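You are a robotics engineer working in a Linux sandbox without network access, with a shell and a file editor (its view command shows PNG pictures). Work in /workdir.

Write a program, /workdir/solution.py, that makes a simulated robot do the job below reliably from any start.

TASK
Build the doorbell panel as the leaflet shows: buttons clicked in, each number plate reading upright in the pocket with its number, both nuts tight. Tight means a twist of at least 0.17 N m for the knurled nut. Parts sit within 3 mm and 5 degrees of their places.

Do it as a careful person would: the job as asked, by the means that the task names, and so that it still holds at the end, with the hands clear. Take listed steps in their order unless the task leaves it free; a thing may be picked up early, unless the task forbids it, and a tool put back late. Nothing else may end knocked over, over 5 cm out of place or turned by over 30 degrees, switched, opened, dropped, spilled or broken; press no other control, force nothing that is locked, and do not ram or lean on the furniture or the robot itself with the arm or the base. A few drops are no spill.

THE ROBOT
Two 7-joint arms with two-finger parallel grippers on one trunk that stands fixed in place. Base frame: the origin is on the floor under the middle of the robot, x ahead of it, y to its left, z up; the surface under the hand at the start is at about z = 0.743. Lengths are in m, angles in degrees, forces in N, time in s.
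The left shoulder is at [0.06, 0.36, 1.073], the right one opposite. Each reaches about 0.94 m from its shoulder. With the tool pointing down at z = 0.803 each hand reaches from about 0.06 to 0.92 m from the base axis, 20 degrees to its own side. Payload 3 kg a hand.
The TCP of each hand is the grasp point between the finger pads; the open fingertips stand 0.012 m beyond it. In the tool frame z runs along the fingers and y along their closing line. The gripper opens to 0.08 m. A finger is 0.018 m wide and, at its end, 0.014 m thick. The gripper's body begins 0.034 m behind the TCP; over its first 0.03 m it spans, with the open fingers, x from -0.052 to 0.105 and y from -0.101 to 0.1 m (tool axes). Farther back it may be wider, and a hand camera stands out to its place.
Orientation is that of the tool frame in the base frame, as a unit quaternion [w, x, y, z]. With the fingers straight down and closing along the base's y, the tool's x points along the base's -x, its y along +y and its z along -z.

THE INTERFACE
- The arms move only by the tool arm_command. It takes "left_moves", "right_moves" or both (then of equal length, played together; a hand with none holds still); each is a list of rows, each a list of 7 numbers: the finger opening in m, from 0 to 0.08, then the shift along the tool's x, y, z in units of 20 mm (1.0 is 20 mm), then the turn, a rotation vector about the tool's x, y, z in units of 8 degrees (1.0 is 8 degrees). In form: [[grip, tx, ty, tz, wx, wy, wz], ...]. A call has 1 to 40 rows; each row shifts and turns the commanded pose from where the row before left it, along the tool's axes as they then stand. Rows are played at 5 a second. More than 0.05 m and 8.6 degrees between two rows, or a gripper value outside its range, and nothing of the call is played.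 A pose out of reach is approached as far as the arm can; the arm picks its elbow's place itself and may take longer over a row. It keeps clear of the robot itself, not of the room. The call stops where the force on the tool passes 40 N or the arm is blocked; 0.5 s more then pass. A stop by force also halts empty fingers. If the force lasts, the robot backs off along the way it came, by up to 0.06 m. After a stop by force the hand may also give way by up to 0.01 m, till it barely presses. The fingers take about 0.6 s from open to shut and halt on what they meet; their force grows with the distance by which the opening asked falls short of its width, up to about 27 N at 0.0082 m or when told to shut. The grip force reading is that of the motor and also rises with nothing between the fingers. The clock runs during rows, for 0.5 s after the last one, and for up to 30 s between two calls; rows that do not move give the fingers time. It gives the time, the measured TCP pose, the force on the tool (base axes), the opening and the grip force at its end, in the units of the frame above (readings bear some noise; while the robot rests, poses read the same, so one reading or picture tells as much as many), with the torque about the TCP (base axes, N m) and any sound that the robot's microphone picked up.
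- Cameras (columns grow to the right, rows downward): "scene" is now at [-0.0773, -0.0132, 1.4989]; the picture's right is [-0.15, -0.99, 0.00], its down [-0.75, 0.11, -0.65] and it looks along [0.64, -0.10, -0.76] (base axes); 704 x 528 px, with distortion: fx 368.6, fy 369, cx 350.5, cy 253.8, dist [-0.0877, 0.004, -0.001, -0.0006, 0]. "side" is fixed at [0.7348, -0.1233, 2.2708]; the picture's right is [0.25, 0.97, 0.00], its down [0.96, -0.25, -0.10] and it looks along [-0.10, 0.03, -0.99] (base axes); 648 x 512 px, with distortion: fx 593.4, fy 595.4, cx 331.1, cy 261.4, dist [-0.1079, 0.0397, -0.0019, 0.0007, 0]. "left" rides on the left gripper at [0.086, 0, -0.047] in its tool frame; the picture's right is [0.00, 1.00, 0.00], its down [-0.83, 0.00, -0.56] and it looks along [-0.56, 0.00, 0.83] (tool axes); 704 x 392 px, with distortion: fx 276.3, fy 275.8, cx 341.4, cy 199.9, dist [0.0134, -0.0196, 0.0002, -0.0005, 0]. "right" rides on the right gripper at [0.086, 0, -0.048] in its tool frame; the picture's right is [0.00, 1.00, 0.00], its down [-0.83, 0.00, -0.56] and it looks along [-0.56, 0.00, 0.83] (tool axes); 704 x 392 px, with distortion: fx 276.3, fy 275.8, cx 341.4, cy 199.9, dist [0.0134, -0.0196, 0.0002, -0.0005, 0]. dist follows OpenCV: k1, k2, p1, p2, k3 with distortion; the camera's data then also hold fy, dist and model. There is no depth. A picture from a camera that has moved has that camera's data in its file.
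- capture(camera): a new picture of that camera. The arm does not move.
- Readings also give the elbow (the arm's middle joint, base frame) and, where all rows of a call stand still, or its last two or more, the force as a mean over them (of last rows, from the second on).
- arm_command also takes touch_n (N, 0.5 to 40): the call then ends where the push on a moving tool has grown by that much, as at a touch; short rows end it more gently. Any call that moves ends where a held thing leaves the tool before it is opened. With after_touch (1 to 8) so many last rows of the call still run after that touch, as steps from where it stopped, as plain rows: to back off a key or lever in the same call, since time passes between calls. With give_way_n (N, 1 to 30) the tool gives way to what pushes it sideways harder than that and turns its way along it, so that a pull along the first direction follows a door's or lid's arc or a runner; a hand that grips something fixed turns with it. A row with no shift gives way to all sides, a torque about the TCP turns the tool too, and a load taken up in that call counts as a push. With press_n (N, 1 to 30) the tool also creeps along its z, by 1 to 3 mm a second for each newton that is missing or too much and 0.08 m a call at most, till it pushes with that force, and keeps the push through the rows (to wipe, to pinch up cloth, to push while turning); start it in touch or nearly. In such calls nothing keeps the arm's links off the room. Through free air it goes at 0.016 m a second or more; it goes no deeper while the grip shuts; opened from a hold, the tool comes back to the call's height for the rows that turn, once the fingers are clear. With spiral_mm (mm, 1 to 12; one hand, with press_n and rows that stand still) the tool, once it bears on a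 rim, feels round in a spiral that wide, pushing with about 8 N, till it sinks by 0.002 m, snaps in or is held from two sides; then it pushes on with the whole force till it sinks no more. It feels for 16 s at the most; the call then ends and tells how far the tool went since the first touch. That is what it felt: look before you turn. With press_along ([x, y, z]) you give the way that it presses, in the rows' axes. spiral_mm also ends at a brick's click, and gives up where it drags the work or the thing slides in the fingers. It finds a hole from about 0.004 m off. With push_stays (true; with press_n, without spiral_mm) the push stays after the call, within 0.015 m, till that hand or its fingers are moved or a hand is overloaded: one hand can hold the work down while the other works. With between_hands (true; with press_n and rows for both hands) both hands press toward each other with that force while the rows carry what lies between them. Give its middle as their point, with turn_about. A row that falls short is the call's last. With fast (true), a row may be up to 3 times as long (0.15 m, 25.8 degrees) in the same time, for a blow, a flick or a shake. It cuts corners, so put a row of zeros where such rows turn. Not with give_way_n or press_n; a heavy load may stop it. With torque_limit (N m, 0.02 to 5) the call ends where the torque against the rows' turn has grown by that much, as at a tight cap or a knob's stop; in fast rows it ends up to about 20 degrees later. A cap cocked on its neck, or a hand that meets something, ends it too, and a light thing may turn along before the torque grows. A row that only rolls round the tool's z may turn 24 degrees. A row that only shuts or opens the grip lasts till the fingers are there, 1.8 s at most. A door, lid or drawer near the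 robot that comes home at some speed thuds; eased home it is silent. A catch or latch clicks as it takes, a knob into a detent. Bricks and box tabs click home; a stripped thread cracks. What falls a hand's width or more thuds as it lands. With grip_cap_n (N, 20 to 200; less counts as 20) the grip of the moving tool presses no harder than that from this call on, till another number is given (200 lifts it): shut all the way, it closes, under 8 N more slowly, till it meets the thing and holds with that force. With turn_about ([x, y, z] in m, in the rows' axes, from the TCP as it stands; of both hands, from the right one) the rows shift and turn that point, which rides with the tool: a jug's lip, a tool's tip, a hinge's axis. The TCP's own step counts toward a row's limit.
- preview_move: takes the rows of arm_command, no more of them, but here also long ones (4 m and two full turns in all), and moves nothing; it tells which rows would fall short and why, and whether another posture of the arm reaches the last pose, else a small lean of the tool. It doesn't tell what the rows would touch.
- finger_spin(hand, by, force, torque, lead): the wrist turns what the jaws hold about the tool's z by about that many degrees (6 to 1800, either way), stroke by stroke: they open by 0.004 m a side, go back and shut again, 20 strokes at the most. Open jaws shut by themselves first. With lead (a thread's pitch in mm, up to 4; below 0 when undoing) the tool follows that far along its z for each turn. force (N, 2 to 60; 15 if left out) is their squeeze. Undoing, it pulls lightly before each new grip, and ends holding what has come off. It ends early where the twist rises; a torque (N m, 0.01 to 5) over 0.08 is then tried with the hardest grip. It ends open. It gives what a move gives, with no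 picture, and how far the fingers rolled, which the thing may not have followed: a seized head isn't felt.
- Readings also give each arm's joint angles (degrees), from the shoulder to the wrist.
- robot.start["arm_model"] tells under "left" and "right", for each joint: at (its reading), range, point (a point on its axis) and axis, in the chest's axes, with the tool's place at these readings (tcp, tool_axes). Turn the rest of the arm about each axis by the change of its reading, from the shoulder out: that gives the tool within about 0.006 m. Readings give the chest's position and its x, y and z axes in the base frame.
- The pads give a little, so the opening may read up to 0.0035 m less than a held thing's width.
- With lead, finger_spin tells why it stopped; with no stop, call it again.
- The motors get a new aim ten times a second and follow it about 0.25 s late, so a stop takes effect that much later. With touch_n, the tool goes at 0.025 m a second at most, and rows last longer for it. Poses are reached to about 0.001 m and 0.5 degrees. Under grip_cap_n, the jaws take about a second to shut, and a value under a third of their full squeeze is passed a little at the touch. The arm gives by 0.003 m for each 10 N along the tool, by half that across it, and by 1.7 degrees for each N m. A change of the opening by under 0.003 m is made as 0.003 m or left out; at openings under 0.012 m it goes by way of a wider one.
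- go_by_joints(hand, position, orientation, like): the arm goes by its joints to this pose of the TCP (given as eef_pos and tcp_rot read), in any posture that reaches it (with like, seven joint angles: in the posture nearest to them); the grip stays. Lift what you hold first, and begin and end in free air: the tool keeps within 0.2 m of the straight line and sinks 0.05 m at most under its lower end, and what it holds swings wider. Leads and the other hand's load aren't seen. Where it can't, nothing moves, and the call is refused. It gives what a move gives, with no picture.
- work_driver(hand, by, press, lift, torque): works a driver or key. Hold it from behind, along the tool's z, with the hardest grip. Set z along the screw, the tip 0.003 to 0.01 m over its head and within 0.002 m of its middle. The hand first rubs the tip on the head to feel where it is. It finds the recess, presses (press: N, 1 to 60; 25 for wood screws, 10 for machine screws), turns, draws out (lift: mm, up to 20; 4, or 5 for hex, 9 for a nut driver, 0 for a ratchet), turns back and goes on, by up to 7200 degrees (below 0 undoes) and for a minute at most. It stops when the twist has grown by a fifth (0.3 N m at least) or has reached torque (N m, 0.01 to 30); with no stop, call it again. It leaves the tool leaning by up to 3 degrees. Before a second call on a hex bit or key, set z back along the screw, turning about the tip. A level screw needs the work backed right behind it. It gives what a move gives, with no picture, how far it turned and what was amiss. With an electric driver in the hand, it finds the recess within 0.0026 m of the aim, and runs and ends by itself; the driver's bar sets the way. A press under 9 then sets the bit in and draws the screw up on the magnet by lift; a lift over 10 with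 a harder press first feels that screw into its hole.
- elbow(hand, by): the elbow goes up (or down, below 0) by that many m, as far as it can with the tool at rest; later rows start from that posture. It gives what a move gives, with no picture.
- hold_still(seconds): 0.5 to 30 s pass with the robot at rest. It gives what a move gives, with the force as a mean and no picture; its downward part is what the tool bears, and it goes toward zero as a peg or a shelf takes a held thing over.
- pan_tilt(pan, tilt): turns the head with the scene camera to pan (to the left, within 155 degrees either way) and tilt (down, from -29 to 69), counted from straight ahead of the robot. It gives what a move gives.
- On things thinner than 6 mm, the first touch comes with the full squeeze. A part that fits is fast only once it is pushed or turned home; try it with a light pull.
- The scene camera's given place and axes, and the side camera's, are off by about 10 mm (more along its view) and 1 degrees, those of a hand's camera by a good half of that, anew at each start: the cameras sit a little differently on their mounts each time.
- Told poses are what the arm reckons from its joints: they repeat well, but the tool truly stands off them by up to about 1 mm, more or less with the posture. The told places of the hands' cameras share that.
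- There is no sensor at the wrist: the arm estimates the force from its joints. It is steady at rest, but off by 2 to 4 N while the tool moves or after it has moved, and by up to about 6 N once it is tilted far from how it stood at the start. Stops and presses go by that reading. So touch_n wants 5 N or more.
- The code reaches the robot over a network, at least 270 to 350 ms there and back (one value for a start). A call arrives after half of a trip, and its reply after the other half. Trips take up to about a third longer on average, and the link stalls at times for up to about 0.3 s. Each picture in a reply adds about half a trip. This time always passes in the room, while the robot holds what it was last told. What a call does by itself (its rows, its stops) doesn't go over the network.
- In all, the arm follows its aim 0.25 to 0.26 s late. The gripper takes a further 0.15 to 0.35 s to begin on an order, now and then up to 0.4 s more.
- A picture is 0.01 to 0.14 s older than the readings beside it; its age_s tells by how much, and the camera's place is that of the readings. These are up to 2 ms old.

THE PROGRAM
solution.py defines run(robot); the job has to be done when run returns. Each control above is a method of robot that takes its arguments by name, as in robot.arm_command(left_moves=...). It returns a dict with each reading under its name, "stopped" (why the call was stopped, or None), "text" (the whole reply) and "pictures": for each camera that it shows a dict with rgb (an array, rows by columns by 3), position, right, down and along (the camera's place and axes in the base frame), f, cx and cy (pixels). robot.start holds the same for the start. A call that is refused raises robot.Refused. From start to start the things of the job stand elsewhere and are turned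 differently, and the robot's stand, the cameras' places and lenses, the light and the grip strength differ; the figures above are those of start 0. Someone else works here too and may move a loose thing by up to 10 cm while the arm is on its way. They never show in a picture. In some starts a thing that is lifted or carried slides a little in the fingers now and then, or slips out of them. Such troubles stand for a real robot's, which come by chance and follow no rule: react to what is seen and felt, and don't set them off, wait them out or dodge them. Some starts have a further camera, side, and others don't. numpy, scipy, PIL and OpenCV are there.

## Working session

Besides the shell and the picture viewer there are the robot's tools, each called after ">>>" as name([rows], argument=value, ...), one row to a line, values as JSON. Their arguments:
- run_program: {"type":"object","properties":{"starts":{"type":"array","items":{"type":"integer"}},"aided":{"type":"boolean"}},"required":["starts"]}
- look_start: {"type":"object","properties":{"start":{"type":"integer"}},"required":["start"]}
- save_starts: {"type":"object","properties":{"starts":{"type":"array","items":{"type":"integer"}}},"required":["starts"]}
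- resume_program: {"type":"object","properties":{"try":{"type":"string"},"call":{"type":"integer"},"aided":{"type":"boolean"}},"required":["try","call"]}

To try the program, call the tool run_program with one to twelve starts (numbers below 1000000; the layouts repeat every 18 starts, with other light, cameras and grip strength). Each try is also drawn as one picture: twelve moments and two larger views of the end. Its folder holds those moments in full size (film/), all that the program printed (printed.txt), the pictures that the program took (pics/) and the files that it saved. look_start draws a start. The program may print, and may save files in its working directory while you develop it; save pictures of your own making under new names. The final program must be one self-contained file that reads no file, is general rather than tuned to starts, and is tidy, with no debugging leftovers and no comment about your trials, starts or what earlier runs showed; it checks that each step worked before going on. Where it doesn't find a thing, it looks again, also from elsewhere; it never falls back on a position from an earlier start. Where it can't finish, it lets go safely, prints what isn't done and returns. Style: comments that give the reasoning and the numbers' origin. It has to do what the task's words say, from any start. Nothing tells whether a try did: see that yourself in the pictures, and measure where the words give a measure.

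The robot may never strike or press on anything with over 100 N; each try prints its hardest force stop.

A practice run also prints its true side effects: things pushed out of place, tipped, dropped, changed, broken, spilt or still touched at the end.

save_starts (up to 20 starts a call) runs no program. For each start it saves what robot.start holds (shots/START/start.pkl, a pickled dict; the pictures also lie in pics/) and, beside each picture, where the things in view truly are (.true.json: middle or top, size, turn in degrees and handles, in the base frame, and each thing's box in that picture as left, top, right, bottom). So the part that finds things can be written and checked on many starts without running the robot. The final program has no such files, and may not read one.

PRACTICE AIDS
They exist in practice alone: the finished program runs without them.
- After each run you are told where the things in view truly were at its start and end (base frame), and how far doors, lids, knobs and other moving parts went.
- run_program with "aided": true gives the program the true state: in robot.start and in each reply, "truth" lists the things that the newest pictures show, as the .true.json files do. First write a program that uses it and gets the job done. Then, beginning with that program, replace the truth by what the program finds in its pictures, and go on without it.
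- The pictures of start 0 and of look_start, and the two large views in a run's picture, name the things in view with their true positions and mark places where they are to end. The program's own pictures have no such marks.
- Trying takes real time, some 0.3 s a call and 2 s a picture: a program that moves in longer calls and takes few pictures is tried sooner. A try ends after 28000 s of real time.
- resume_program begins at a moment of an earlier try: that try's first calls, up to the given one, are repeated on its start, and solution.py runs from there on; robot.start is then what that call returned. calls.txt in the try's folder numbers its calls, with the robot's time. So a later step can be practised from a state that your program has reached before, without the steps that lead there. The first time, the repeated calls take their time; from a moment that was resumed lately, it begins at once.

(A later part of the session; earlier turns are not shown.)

```bash
cd /workdir && ls && ls src dev && wc -l src/*.py && cat src/60_job.py
```

```text
dev
pics
runs
shots
solution.py
src
start0
tmp
dev:
ba.py
ba2.py
ba_lin.py
base0.py
build.py
ed.py
fing.py
layouts.py
layouts2.py
lib.py
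logger.py
m_close.py
m_elbow.py
m_gather.py
m_nut.py
m_phys.py
mem.sh
mont.py
prep.py
report.py
room.py
room2.py
room3.py
seg.sh
setup.py
t_acc.py
t_cal0.py
t_cal1.py
t_col.py
t_col2.py
t_dims.py
t_dims2.py
t_dry.py
t_find.py
t_monte.py
t_null.py
t_panel.py
t_plan.py
t_shift.py
tr.sh
vis0.py
x_close.py
x_nut.py

src:
10_geometry.py
20_view.py
22_colour.py
25_calibration.py
30_shapes.py
32_fit.py
34_find.py
36_bench.py
40_arm.py
45_motion.py
50_plan.py
60_job.py
   166 src/10_geometry.py
   233 src/20_view.py
    76 src/22_colour.py
    62 src/25_calibration.py
   156 src/30_shapes.py
    36 src/32_fit.py
   169 src/34_find.py
   102 src/36_bench.py
   171 src/40_arm.py
   324 src/45_motion.py
   197 src/50_plan.py
   490 src/60_job.py
  2182 total
# ======================================================================================
# The job
# ======================================================================================

def seat_at(shape, place, floor=FLOOR):
    return pose([*place, floor + shape.height / 2])


FACE_TOP = 2.5 * MM
# In the leaflet's order: the kind of part, and its pose once it is fitted.
STEPS = ([(SPEAKER, seat_at(SPEAKER, SPEAKER_WELL))]
         + [(BUTTON, seat_at(BUTTON, socket)) for socket in SOCKETS]
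         + [(plate, seat_at(plate, pocket)) for plate, pocket in zip(PLATES, POCKETS)]
         + [(FACE_PLATE, seat_at(FACE_PLATE, (0, 0), 0))]
         + [(NUT, seat_at(NUT, stud, FACE_TOP)) for stud in STUDS])

# The looks at the panel: target, distance, yaw, pitch, roll. All five vary, so that an error
# in the camera's mount can't pass for one in the panel's place.
AMID_DIGITS = 25 * MM * X
PANEL_LOOKS = [(AMID_DIGITS, 0.24, 0, 20, 0), (AMID_DIGITS, 0.17, 0, 15, 0)]
CALIBRATION_LOOKS = PANEL_LOOKS + [
    (AMID_DIGITS, 0.17, -45, 5, 20), (AMID_DIGITS, 0.14, -90, 10, 0), (AMID_DIGITS, 0.20, -90, 35, 0),
    (AMID_DIGITS, 0.17, 0, 40, -20), (AMID_DIGITS, 0.17, 45, 5, -20), (AMID_DIGITS, 0.14, 90, 10, 0),
    (AMID_DIGITS, 0.20, 90, 35, 0), (-0.16 * X, 0.20, 0, 15, 0), (AMID_DIGITS, 0.13, 0, 10, 0),
    (0.20 * X, 0.20, 0, 15, 0)]
# For an arm that stands far off: with the camera on the hand's far side, it still looks down.
FAR_LOOKS = [(AMID_DIGITS, distance, side * yaw, pitch, 0) for side in (1, -1)
             for distance, yaw, pitch in ((0.15, 120, 20), (0.2, 140, 30), (0.17, 170, 40))]
SURVEY = np.array([(side * x, way * y + 0.02, MAT_Z) for side in (1, -1)
                   for x, way in ((0.25, 1), (0.45, -1)) for y in (-0.15, 0, 0.15)])
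FEEL_SPEED = 0.012  # m/s: the arm stops 0.25 s late, which then adds under 10 N
TOUCH, FIRM_TOUCH = 6, 10  # above the 2 to 4 N by which the force reading is off
CLICK_FORCES = 15, 24, 32  # push fits take 5 to about 25 N
CLICK_TRAVEL = 1.7 * MM  # a button rests this far from its seat till it clicks
THREAD_START = 7 * MM  # a nut slides down its stud till it is this far from its seat
TIGHT = 0.17 + 0.10  # N m: what is asked, and what the torque reading is off by


def jiggle():
    """Rows that go twice round the 1.2 mm of play on the studs, with some yaw, and end where they began."""
    phase = np.linspace(0, 4 * np.pi, 17)
    way = np.c_[np.cos(phase), np.sin(phase), np.zeros((17, 3)), np.sin(1.5 * phase)] * np.sin(phase / 4)[:, None]
    return np.diff(way * np.repeat([1.8 / 20, 0.7 / 8], 3), axis=0)


class Job:
    def __init__(self, robot):
        self.robot, self.room = robot, Room()
        self.inventory = Inventory(self.room)
        self.arms = []  # those that are calibrated
        self.troubles = 0  # in the present step
        self.pusher = None  # the arm that may have shifted the panel since it was last measured

    # ---- Getting to know the bench ----

    def find_panel(self):
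        """The panel's rough pose in the base frame."""
        ahead = shift(0.45, 0, PANEL_HEIGHT_GUESS) @ turn(Z, -90)
        pictures = self.robot.start["pictures"]
        for pan in (0, 35, -35, None):
            score, panel = max((match_panel(View(picture), ahead, 0.95, np.arange(-90, 91, 6), 5 * MM)
                                for picture in pictures.values()), key=lambda match: match[0])
            log('panel', score) #dev
            if score > 0.47:
                return panel
            if pan is not None:
                self.robot.pan_tilt(pan=pan, tilt=50)
                pictures = self.robot.capture(camera="scene")["pictures"]
        raise Trouble("the back panel is nowhere to be seen")

    def calibrate(self, arm):
        """Tells whether the arm got enough looks at the panel to work with."""
        if any(arm.viewpoint(*look) is None for look in PANEL_LOOKS):
            return False
        for number, look in enumerate(CALIBRATION_LOOKS + FAR_LOOKS):
            if number >= len(CALIBRATION_LOOKS) and len(arm.calibration.sightings) >= 8:
                break
            view = self.look_at(arm, *look)
            if view and arm.calibration.add(view):
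                self.room.margin = 15 * MM
        log('calibrated', arm.side, len(arm.calibration.sightings), arm.calibration.values * 1000) #dev
        return len(arm.calibration.sightings) >= 5

    def set_up(self):
        panel = self.find_panel()
        arms = sorted((Arm(self.robot, side, self.room, panel) for side in ("left", "right")),
                      key=lambda arm: length(arm.shoulder))
        arms[0].other, arms[1].other = arms[1], arms[0]
        for arm in arms:
            arm.calibration = Calibration(arms[0].panel)
            for each in arms:
                each.choose_rest()
            arm.ready = self.calibrate(arm)
            if arm.ready:
                self.arms.append(arm)
                if self.room.leaflet is None:
                    views = [self.look_at(arm, (x, 0.17, 0), 0.3, 0, -10) for x in (-0.08, 0.08)]
                    self.room.leaflet = find_leaflet(views) if all(views) else None
                    log('leaflet', self.room.leaflet is not None and self.room.leaflet[:2, [3, 0]].T.ravel()) #dev
            arm.calibration.sightings = []
        if not self.arms:
            raise Trouble("neither arm gets a good look at the panel")
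        self.inventory.search(self.survey(SURVEY if self.arms[-1].side == "right" else np.roll(SURVEY, 6, 0)), BENCH)

    @staticmethod
    def look_at(arm, target, *how):
        """A picture of the target, or None if the arm can't get a view of it."""
        goal = arm.viewpoint(target, *how)
        if goal is None:
            return None
        arm.grip = OPEN
        try:
            arm.travel(goal)
        except Trouble as trouble:
            log('look_at', trouble) #dev
            return None
        return arm.look()

    def nearest_first(self, place):
        return sorted(self.arms, key=lambda arm: length(arm.shoulder - place))

    def survey(self, targets, yaw=0):
        views = []
        for target in targets:
            arm = self.nearest_first(target)[0]
            views.append(self.look_at(arm, target, 0.25, yaw, 20))
        return list(filter(None, views))

    def hunt(self, shape, near, rounds):
        """Looks for lost parts: around a place first, then everywhere, then from other sides."""
        x, y = grid(np.arange(-0.45, 0.46, 0.18), [-0.14, 0.01, 0.16])
        targets = np.c_[x, y, 0 * x + MAT_Z]
        groups = np.split(targets[np.argsort(length(targets - near))], 6)
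        for yaw, group in itertools.islice(itertools.product((0, 50, -50), groups), rounds):
            if self.inventory.missing(shape):
                views = self.survey(group, yaw)
                keep('hunt', Part(shape, pose(near)), views) #dev
                self.inventory.search(views, [group.min(0)[:2] - 0.15, group.max(0)[:2] + 0.15])

    def track_panel(self, arm):
        """Measures the panel anew by its outline, or by that of the face plate on it."""
        views = list(filter(None, [self.look_at(arm, *look) for look in PANEL_LOOKS]))
        cover = shift(z=FACE_TOP * any(part.shape is FACE_PLATE for part in self.inventory.fitted))
        if views:
            frame = refine(BACK_PANEL, cover @ self.inventory.panel, views, LEVEL, (8, 4, 2.5, 1.5))
            self.inventory.move_panel(shift(z=-frame[2, 3]) @ frame)
            log('PANEL', difference(np.eye(4), frame) * [1000, 1000, 1000, 57, 57, 57]); keep('panel', Part(FACE_PLATE, frame), views) #dev
        self.pusher = None

    # ---- Taking a part ----

    def inspect(self, arm, part):
        """Measures the part and its neighbours from close by; after a trouble, from another side."""
        shape, views, surface = part.shape, [], functools.partial(self.inventory.surface, skip=part)
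        distance = 0.22 if shape is FACE_PLATE else 0.15
        yaw = arm.easy_heading(part.place) + (0, 25, -25)[self.troubles % 3]
        for turned, pitch, roll in ((0, 15, -20), (0, 15, 20), (-70, -5, 0), (70, -5, 0)):
            views += filter(None, [self.look_at(arm, part.place, distance, yaw + turned, pitch, roll)])
            for view, other in itertools.product(views[-1:], self.inventory.fitted):
                view.blank(other)
            if len(views) > 1:
                part.frame = locate(shape, part.place, views, surface, 2 if len(views) < 3 else 4)
                goodness = quality(shape, part.frame, views)
                log('inspect', shape.name, len(views), (part.place * 1000).round(1), 'tilt %.0f q %.2f' % (part.tilt, goodness), locate.fits) #dev
                if goodness < POSSIBLE_FIT / 2 or (goodness > SURE_FIT and part.tilt < 1):
                    break
        keep('inspect', part, views) #dev
        if len(views) < 2:
            raise Trouble(f"the {arm.side} arm gets no look at the {shape.name}")
        if min(quality(shape, part.frame, each) for each in (views, views[-2:])) < GOOD_FIT:
            self.inventory.loose.remove(part)
            self.inventory.refuted.append(part)
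            raise Trouble(f"the {shape.name} isn't where it was")
        if shape in PLATES:
            reading = legibility(part.frame, views)
            log('legibility', reading) #dev
            part.frame = part.frame @ turn(Z, 180 * (reading < 0))
            if part.tilt < 3 and abs(reading) < 0.25 - 0.1 * self.troubles:
                raise Trouble(f"the label of {shape.name} can't be read")
        self.inventory.update_around(part, views)

    def choose_move(self, arms, part, seat):
        """The move that brings the part on, or None. Without a seat it goes to a free place."""
        # The hand leans at the seat only where setting the part down for another grasp hasn't helped.
        all_leans = [[0], [-12, 12], [-22, 22]] if part.carries else [[0]]
        for leans, arm in itertools.product(all_leans, arms if seat is not None else []):
            # With the elbow nearly straight, a spinning hand wanders off the nut.
            if part.shape is not NUT or arm.strain(seat[:3, 3]) < 0.055 or arm is self.nearest_first(seat[:3, 3])[0]:
                move = direct_move(arm, self.inventory, part, seat, leans)
                if move:
                    return move
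        return min(filter(None, (staging_move(arm, self.inventory, part) for arm in arms)),
                   key=lambda move: move.cost, default=None)

    def pick(self, part, move):
        arm, shape = move.arm, part.shape
        arm.grip = move.opening
        part.failed_grasps.append(move.grasp)  # unless the arm gets there
        arm.travel(move.grasp @ shift(z=-APPROACH), move.grasp)
        part.failed_grasps.pop()
        # Someone may have moved it meanwhile. Poor light mustn't stop the job, so the test eases.
        last, easing = [arm.look()], 0.15 * part.troubles
        edges, colours = edge_match(shape, part.frame[None], last)[0], colour_match(shape, part.frame[None], last)[0][0]
        log('last look edge %.2f colour %.2f' % (edges, colours)); keep('last', part, last) #dev
        if edges < (0.25 if shape is FACE_PLATE else 0.4) - easing or colours < -easing:
            raise Trouble(f"the {shape.name} has been moved")
        for force in (TOUCH + 2, FIRM_TOUCH):
            if not arm.glide(move.grasp, touch_n=force):
                break
        log('at grasp', difference(move.grasp, arm.tool)[:3] * 1000, force) #dev
        if apart(arm.tool, move.grasp)[0] > 2.5 * MM:
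            raise Trouble(f"the fingers met something on their way to the {shape.name}")
        part.held = squared(shape, inverse(arm.tool) @ part.frame)
        arm.set_grip(0)
        # The pads give by up to 3.5 mm. For setting the part down again, any hold on it will do.
        gap, width = arm.read("finger_gap"), shape.sides[0][1] * MM
        if gap < EMPTY_GAP or (move.direct and not -6 * MM < gap - width < 4 * MM):
            arm.set_grip(move.opening)
            raise Trouble(f"the fingers didn't close on the {shape.name}")
        self.inventory.loose.remove(part)
        arm.part = part
        arm.rise(0.02)
        chaos(self, arm, move) #dev

    # ---- Letting go of it ----

    @staticmethod
    def release(arm, spare):
        arm.part = None
        arm.set_grip(arm.read("finger_gap") + spare)

    def set_down(self, arm):
        part = arm.part
        goal = set_down_pose(arm, self.inventory, part, part.held)[0]
        if goal is None:
            raise Trouble(f"there is no place to set the {part.shape.name} down")
        log('set down', goal[:3, 3], 'heading %.0f tilt %.0f' % (heading(goal), angle_between((goal @ part.held)[:3, 2], Z))) #dev
        arm.travel(shift(z=0.015) @ goal, goal)
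        arm.glide(goal, touch_n=TOUCH + 2)
        keep('down', part, [arm.look()], part.held) #dev
        self.release(arm, 14 * MM)
        self.inventory.loose.append(part)
        part.carries, part.failed_grasps = part.carries + 1, []
        arm.rise(0.03)

    @staticmethod
    def measure_slip(arm):
        """Finds by a picture how far the held part has slid down or tilted in the fingers."""
        part, slips, views = arm.part, np.arange(-4, 10.1, 0.5) * MM, [arm.look()]
        slip = slips[np.argmax(likeness(part.shape, shift(z=-slips) @ part.frame, views))]
        frame = shift(z=-slip) @ part.frame
        if part.shape is FACE_PLATE:
            frame = refine(FACE_PLATE, frame, views, ANY_WAY, (8, 6, 4, 2.5, 1.5))
        log('SLIP', slip * 1000, difference(part.frame, frame) * [1000, 1000, 1000, 57, 57, 57]); keep('hover', part, views, part.held) #dev
        distance, angle = apart(part.frame, frame)
        if distance > 1.6 * MM or angle > 0.5:
            part.held = inverse(arm.tool) @ frame

    def insert(self, arm, seat):
        """Lowers the held part into its seat, feeling for the opening if it meets the rim."""
        part, shape = arm.part, arm.part.shape
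        goal = seat_pose(arm, self.inventory, part, part.held, seat)
        if goal is None:
            raise Trouble(f"the seat of the {shape.name} is out of reach")
        seat = goal @ part.held
        # Heights over the seat: of the first contact, and of where its own weight takes the part.
        entry = {FACE_PLATE: STUD_TOP, NUT: STUD_TOP - FACE_TOP}.get(shape, -FLOOR)
        stop = {BUTTON: CLICK_TRAVEL, NUT: THREAD_START}.get(shape, 0)

        def tool_at(height):
            return shift(z=height) @ seat @ inverse(part.held)

        def above(height):
            return part.place[2] - seat[2, 3] > height

        def lower(force):
            arm.glide(tool_at(entry + 0.01))
            arm.glide(tool_at(stop - 3 * MM), FEEL_SPEED, touch_n=force)
            log('inserted', shape.name, 'short %.1f' % ((part.place[2] - seat[2, 3] - stop) * 1000), difference(goal, arm.tool)[:2] * 1000) #dev

        arm.travel(tool_at(entry + 0.025), goal)
        if shape is FACE_PLATE:
            self.measure_slip(arm)
        lower(FIRM_TOUCH if shape is FACE_PLATE else TOUCH)
        if above(stop + 2.5 * MM):
            arm.glide(tool_at(entry + 0.012))
            self.measure_slip(arm)
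            lower(FIRM_TOUCH)
        for width in (1.5, 3.5, 1.5, 3.5):
            if above(stop + 2.5 * MM):
                self.pusher, down = arm, (-arm.tool[2, :3]).tolist()
                if above(entry - 4 * MM):
                    arm.send(np.zeros((3, 6)), press_n=FIRM_TOUCH, press_along=down, spiral_mm=width)
                else:  # on the studs, but caught on a number plate that sits to one side of its pocket
                    arm.send(jiggle(), press_n=TOUCH + 2, press_along=down)
                    width = 0 #dev
                log('spiral', width, 'short %.1f' % ((part.place[2] - seat[2, 3] - stop) * 1000), difference(goal, arm.tool)[:2] * 1000) #dev
        if above(stop + 2.5 * MM):
            keep('stuck', part, [arm.look()], part.held) #dev
            raise Trouble(f"the {shape.name} doesn't go into its place")

    # ---- Making sure that it sits ----

    @staticmethod
    def feel_top(arm, top, force, opening=0.0):
        """Pushes on a top with the fingertips. Returns how much higher than expected it is."""
        goal = pose(top, arm.aimed[:3, :3]) @ shift(z=-TIP)
        goal = shift(z=FINGER_HALF_WIDTH * abs(goal[2, 0])) @ goal  # leaning fingers touch with an edge
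        if arm.grip != opening:
            arm.rise(goal[2, 3] + 0.01 - arm.aimed[2, 3])
            arm.set_grip(opening)
            arm.glide(shift(z=9 * MM) @ goal)
        # The arm gives by 0.3 mm for each newton.
        arm.glide(shift(z=-3 * MM - 0.35 * MM * force) @ goal, FEEL_SPEED, touch_n=force)
        log('top', force, difference(goal, arm.tool)[:3] * 1000, arm.reading.get("heard")) #dev
        return arm.tool[2, 3] - goal[2, 3]

    def press_home(self, arm, part, seat):
        """Tells whether the part's top ends at the right height."""
        shape = part.shape
        top = placed(seat, [[*shape.handle[:2], shape.height / 2]])[0]
        proud = self.feel_top(arm, top, TOUCH)
        if proud > 2 * MM:
            proud = self.feel_top(arm, top, FIRM_TOUCH)
        for force in CLICK_FORCES:
            if shape is BUTTON and -2.5 * MM < proud < 4 * MM and arm.sounds[-1:] != ["snap"]:
                proud = self.feel_top(arm, top, force)
        if shape is BUTTON:
            return arm.sounds[-1:] == ["snap"] or -2.5 * MM < proud < MM
        return -2.5 * MM < proud < 2 * MM

    def press_buttons_again(self):
        """A pop tells that a button has been pulled out of its click, but not which one."""
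        for part in self.inventory.fitted:
            arm = self.nearest_first(part.place)[0]
            poke = inverse(aim((TIP + BUTTON.height / 2) * Z))
            goal = seat_pose(arm, self.inventory, part, poke, part.frame, True) if part.shape is BUTTON else None
            if goal is not None:
                arm.grip, arm.sounds = 0.0, []
                arm.travel(shift(z=0.015) @ goal, goal)
                if not self.press_home(arm, part, part.frame):
                    print("Not done: a button may have come loose again.")
                arm.rise(0.02)

    def tighten(self, arm, part, seat):
        """Spins the nut down its stud. Tells whether it ends on the face plate."""
        # It went on where the stud truly is, give or take the play of its hole.
        aside = (part.place - seat[:3, 3]) * [1, 1, 0]
        middle = seat[:3, 3] + aside - unit(aside) * min(length(aside) / 2, 0.5 * MM)
        stud = inverse(self.inventory.panel) @ seat
        facing = arm.easy_heading(middle) + 45  # which leaves the wrist room to turn clockwise
        proud, idle = THREAD_START, 0

        def straddle():
            arm.go(aim(middle + (TIP + 0.023) * Z, facing), aim(middle + TIP * Z, facing))
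            arm.set_grip(34 * MM)
            # The fingertips have to pass over the number plates.
            arm.glide(aim(middle + (TIP + max(proud, 1.5 * MM)) * Z, facing), touch_n=FIRM_TOUCH)

        while idle < 3:
            straddle()
            arm.call("finger_spin", hand=arm.side, by=1800, lead=1.0, torque=TIGHT + 0.03)
            arm.grip = float(arm.read("finger_gap"))
            log('spun', (arm.tool[:3, 3] - seat[:3, 3]) * 1000) #dev
            if length(arm.tool[:2, 3] - middle[:2]) > 2.5 * MM:  # it may have dragged the panel along
                self.track_panel(arm)
                middle = (self.inventory.panel @ stud)[:3, 3]
            arm.go(aim(middle + (TIP + 0.023) * Z, facing), aim(middle + TIP * Z, facing))
            # The fingers stay apart for the stud's end.
            before, proud = proud, self.feel_top(arm, middle + NUT.height / 2 * Z, TOUCH + 2, 13 * MM)
            idle += proud > before - MM
            if abs(proud) < 2 * MM:
                straddle()
                arm.set_grip(0)
                stop = arm.send([[0, 0, 0, 0, 0, 0.5]] * 20, torque_limit=TIGHT)
                arm.set_grip(34 * MM)
                log('TWIST', stop, heading(arm.tool) - facing) #dev
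                if "torque" in (stop or ""):
                    return True
        if abs(proud) < 2 * MM:
            print("A nut is as tight as the fingers get it; the wrist didn't confirm the torque.")
        return abs(proud) < 2 * MM

    def secure(self, arm, seat):
        """Lets go of the inserted part and brings it home. If that fails, it is taken out again."""
        part, grasp, on_panel = arm.part, arm.aimed, inverse(self.inventory.panel) @ seat
        for _ in range(3):
            self.release(arm, RELEASE)
            opening = arm.grip
            home = (self.tighten if part.shape is NUT else self.press_home)(arm, part, seat)
            arm.rise(0.02)
            if home:
                break
            self.pusher, arm.grip = arm, opening
            arm.go(shift(z=0.025) @ grasp, grasp)
            arm.glide(grasp, touch_n=FIRM_TOUCH)
            arm.set_grip(0)
            arm.part = part
            if not arm.rise(0.015, touch_n=TOUCH):  # if it is fast already, it takes 11 N to lift the panel with it
                raise Trouble(f"the {part.shape.name} doesn't sit in its place")
            arm.glide(grasp, touch_n=2 * FIRM_TOUCH)
        else:
            print(f"Not done: the {part.shape.name} is fast, but short of its seat.")
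            self.release(arm, RELEASE)
            arm.rise(0.03)
        self.inventory.fitted.append(Part(part.shape, self.inventory.panel @ on_panel))

    # ---- One step of the leaflet ----

    def bring(self, part, seat):
        """Carries the part once. Tells whether it is fitted now."""
        arms = self.nearest_first(part.place)
        planned = self.choose_move(arms, part, seat)
        arm = planned.arm if planned else arms[0]
        self.inspect(arm, part)
        move = self.choose_move([arm], part, seat)
        log('PLAN', part.shape.name, arm.side, move and ('direct' if move.direct else 'stage', round(heading(move.grasp)), round(angle_between(move.grasp[:3, 2], -Z)), round(move.opening, 4))) #dev
        if not move:
            gaps = {other: other.distance(placed(part.frame, part.shape.hull)).min()
                    for other in self.inventory.loose if other is not part}
            if seat is not None and not planned and min(gaps.values(), default=1) < 0.04:
                self.bring(min(gaps, key=lambda other: gaps[other] + 0.01 * RANDOM.random()), None)
            raise Trouble(f"there is no way to grasp the {part.shape.name}")
        self.pick(part, move)
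        if move.direct:
            self.insert(arm, seat)
            self.secure(arm, seat)
        else:
            self.set_down(arm)
        return move.direct

    def fit(self, shape, seat):
        def at_hand():
            return [part for part in self.inventory.loose if part.shape is shape]

        part, self.troubles = Part(shape, np.eye(4)), 0
        for _ in range(18):
            try:
                for arm in self.arms:
                    if arm.part:
                        self.set_down(arm)
                if self.pusher:
                    self.track_panel(self.pusher)
                if any("pop" in arm.sounds for arm in self.arms):
                    self.press_buttons_again()
                for arm in self.arms:
                    arm.sounds = []
                self.hunt(shape, part.place, 18 if not at_hand() else 2 if self.troubles else 0)
                if not at_hand():
                    break
                part = min(at_hand(), key=lambda part: part.troubles // 2 + length(part.place[:2] - STAGE))
                if self.bring(part, self.inventory.panel @ seat):
                    return
            except Trouble as trouble:
                log('TROUBLE', trouble) #dev
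                part.troubles, self.troubles = part.troubles + 1, self.troubles + 1
                if self.troubles > 8:
                    raise
                for arm in self.arms:
                    if not arm.part and arm.lowest(arm.tool) < CRUISE - 0.02:
                        arm.rise(0.03)
        raise Trouble(f"the {shape.name} " + ("can't be brought to its place" if at_hand() else "is nowhere to be seen"))

    def finish(self):
        """Puts down what a hand still holds, and draws both hands back."""
        for arm in self.arms:
            try:
                if arm.part:
                    arm.glide(lowered(arm.part.shape, arm.part.frame) @ inverse(arm.part.held), touch_n=FIRM_TOUCH)
                    self.release(arm, RELEASE)
                arm.park()
            except Trouble as trouble:
                print(f"The {arm.side} hand stays over the bench: {trouble}.")
                arm.rise(max(0.0, CRUISE - arm.lowest(arm.tool)), touch_n=FIRM_TOUCH)


def run(robot):
    job, done = Job(robot), 0
    try:
        resumed = resume(job) #dev
        if resumed is not None: done, job.set_up = resumed, lambda: None #dev
        job.set_up()
        for shape, seat in STEPS[done:]:
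            checkpoint(job, done) #dev
            job.fit(shape, seat)
            done += 1
    except (Trouble, robot.Refused) as trouble:
        print(f"Stopped: {trouble}. Not fitted: {', '.join(shape.name for shape, _ in STEPS[done:])}.")
    final_look(job) #dev
    job.finish()
```

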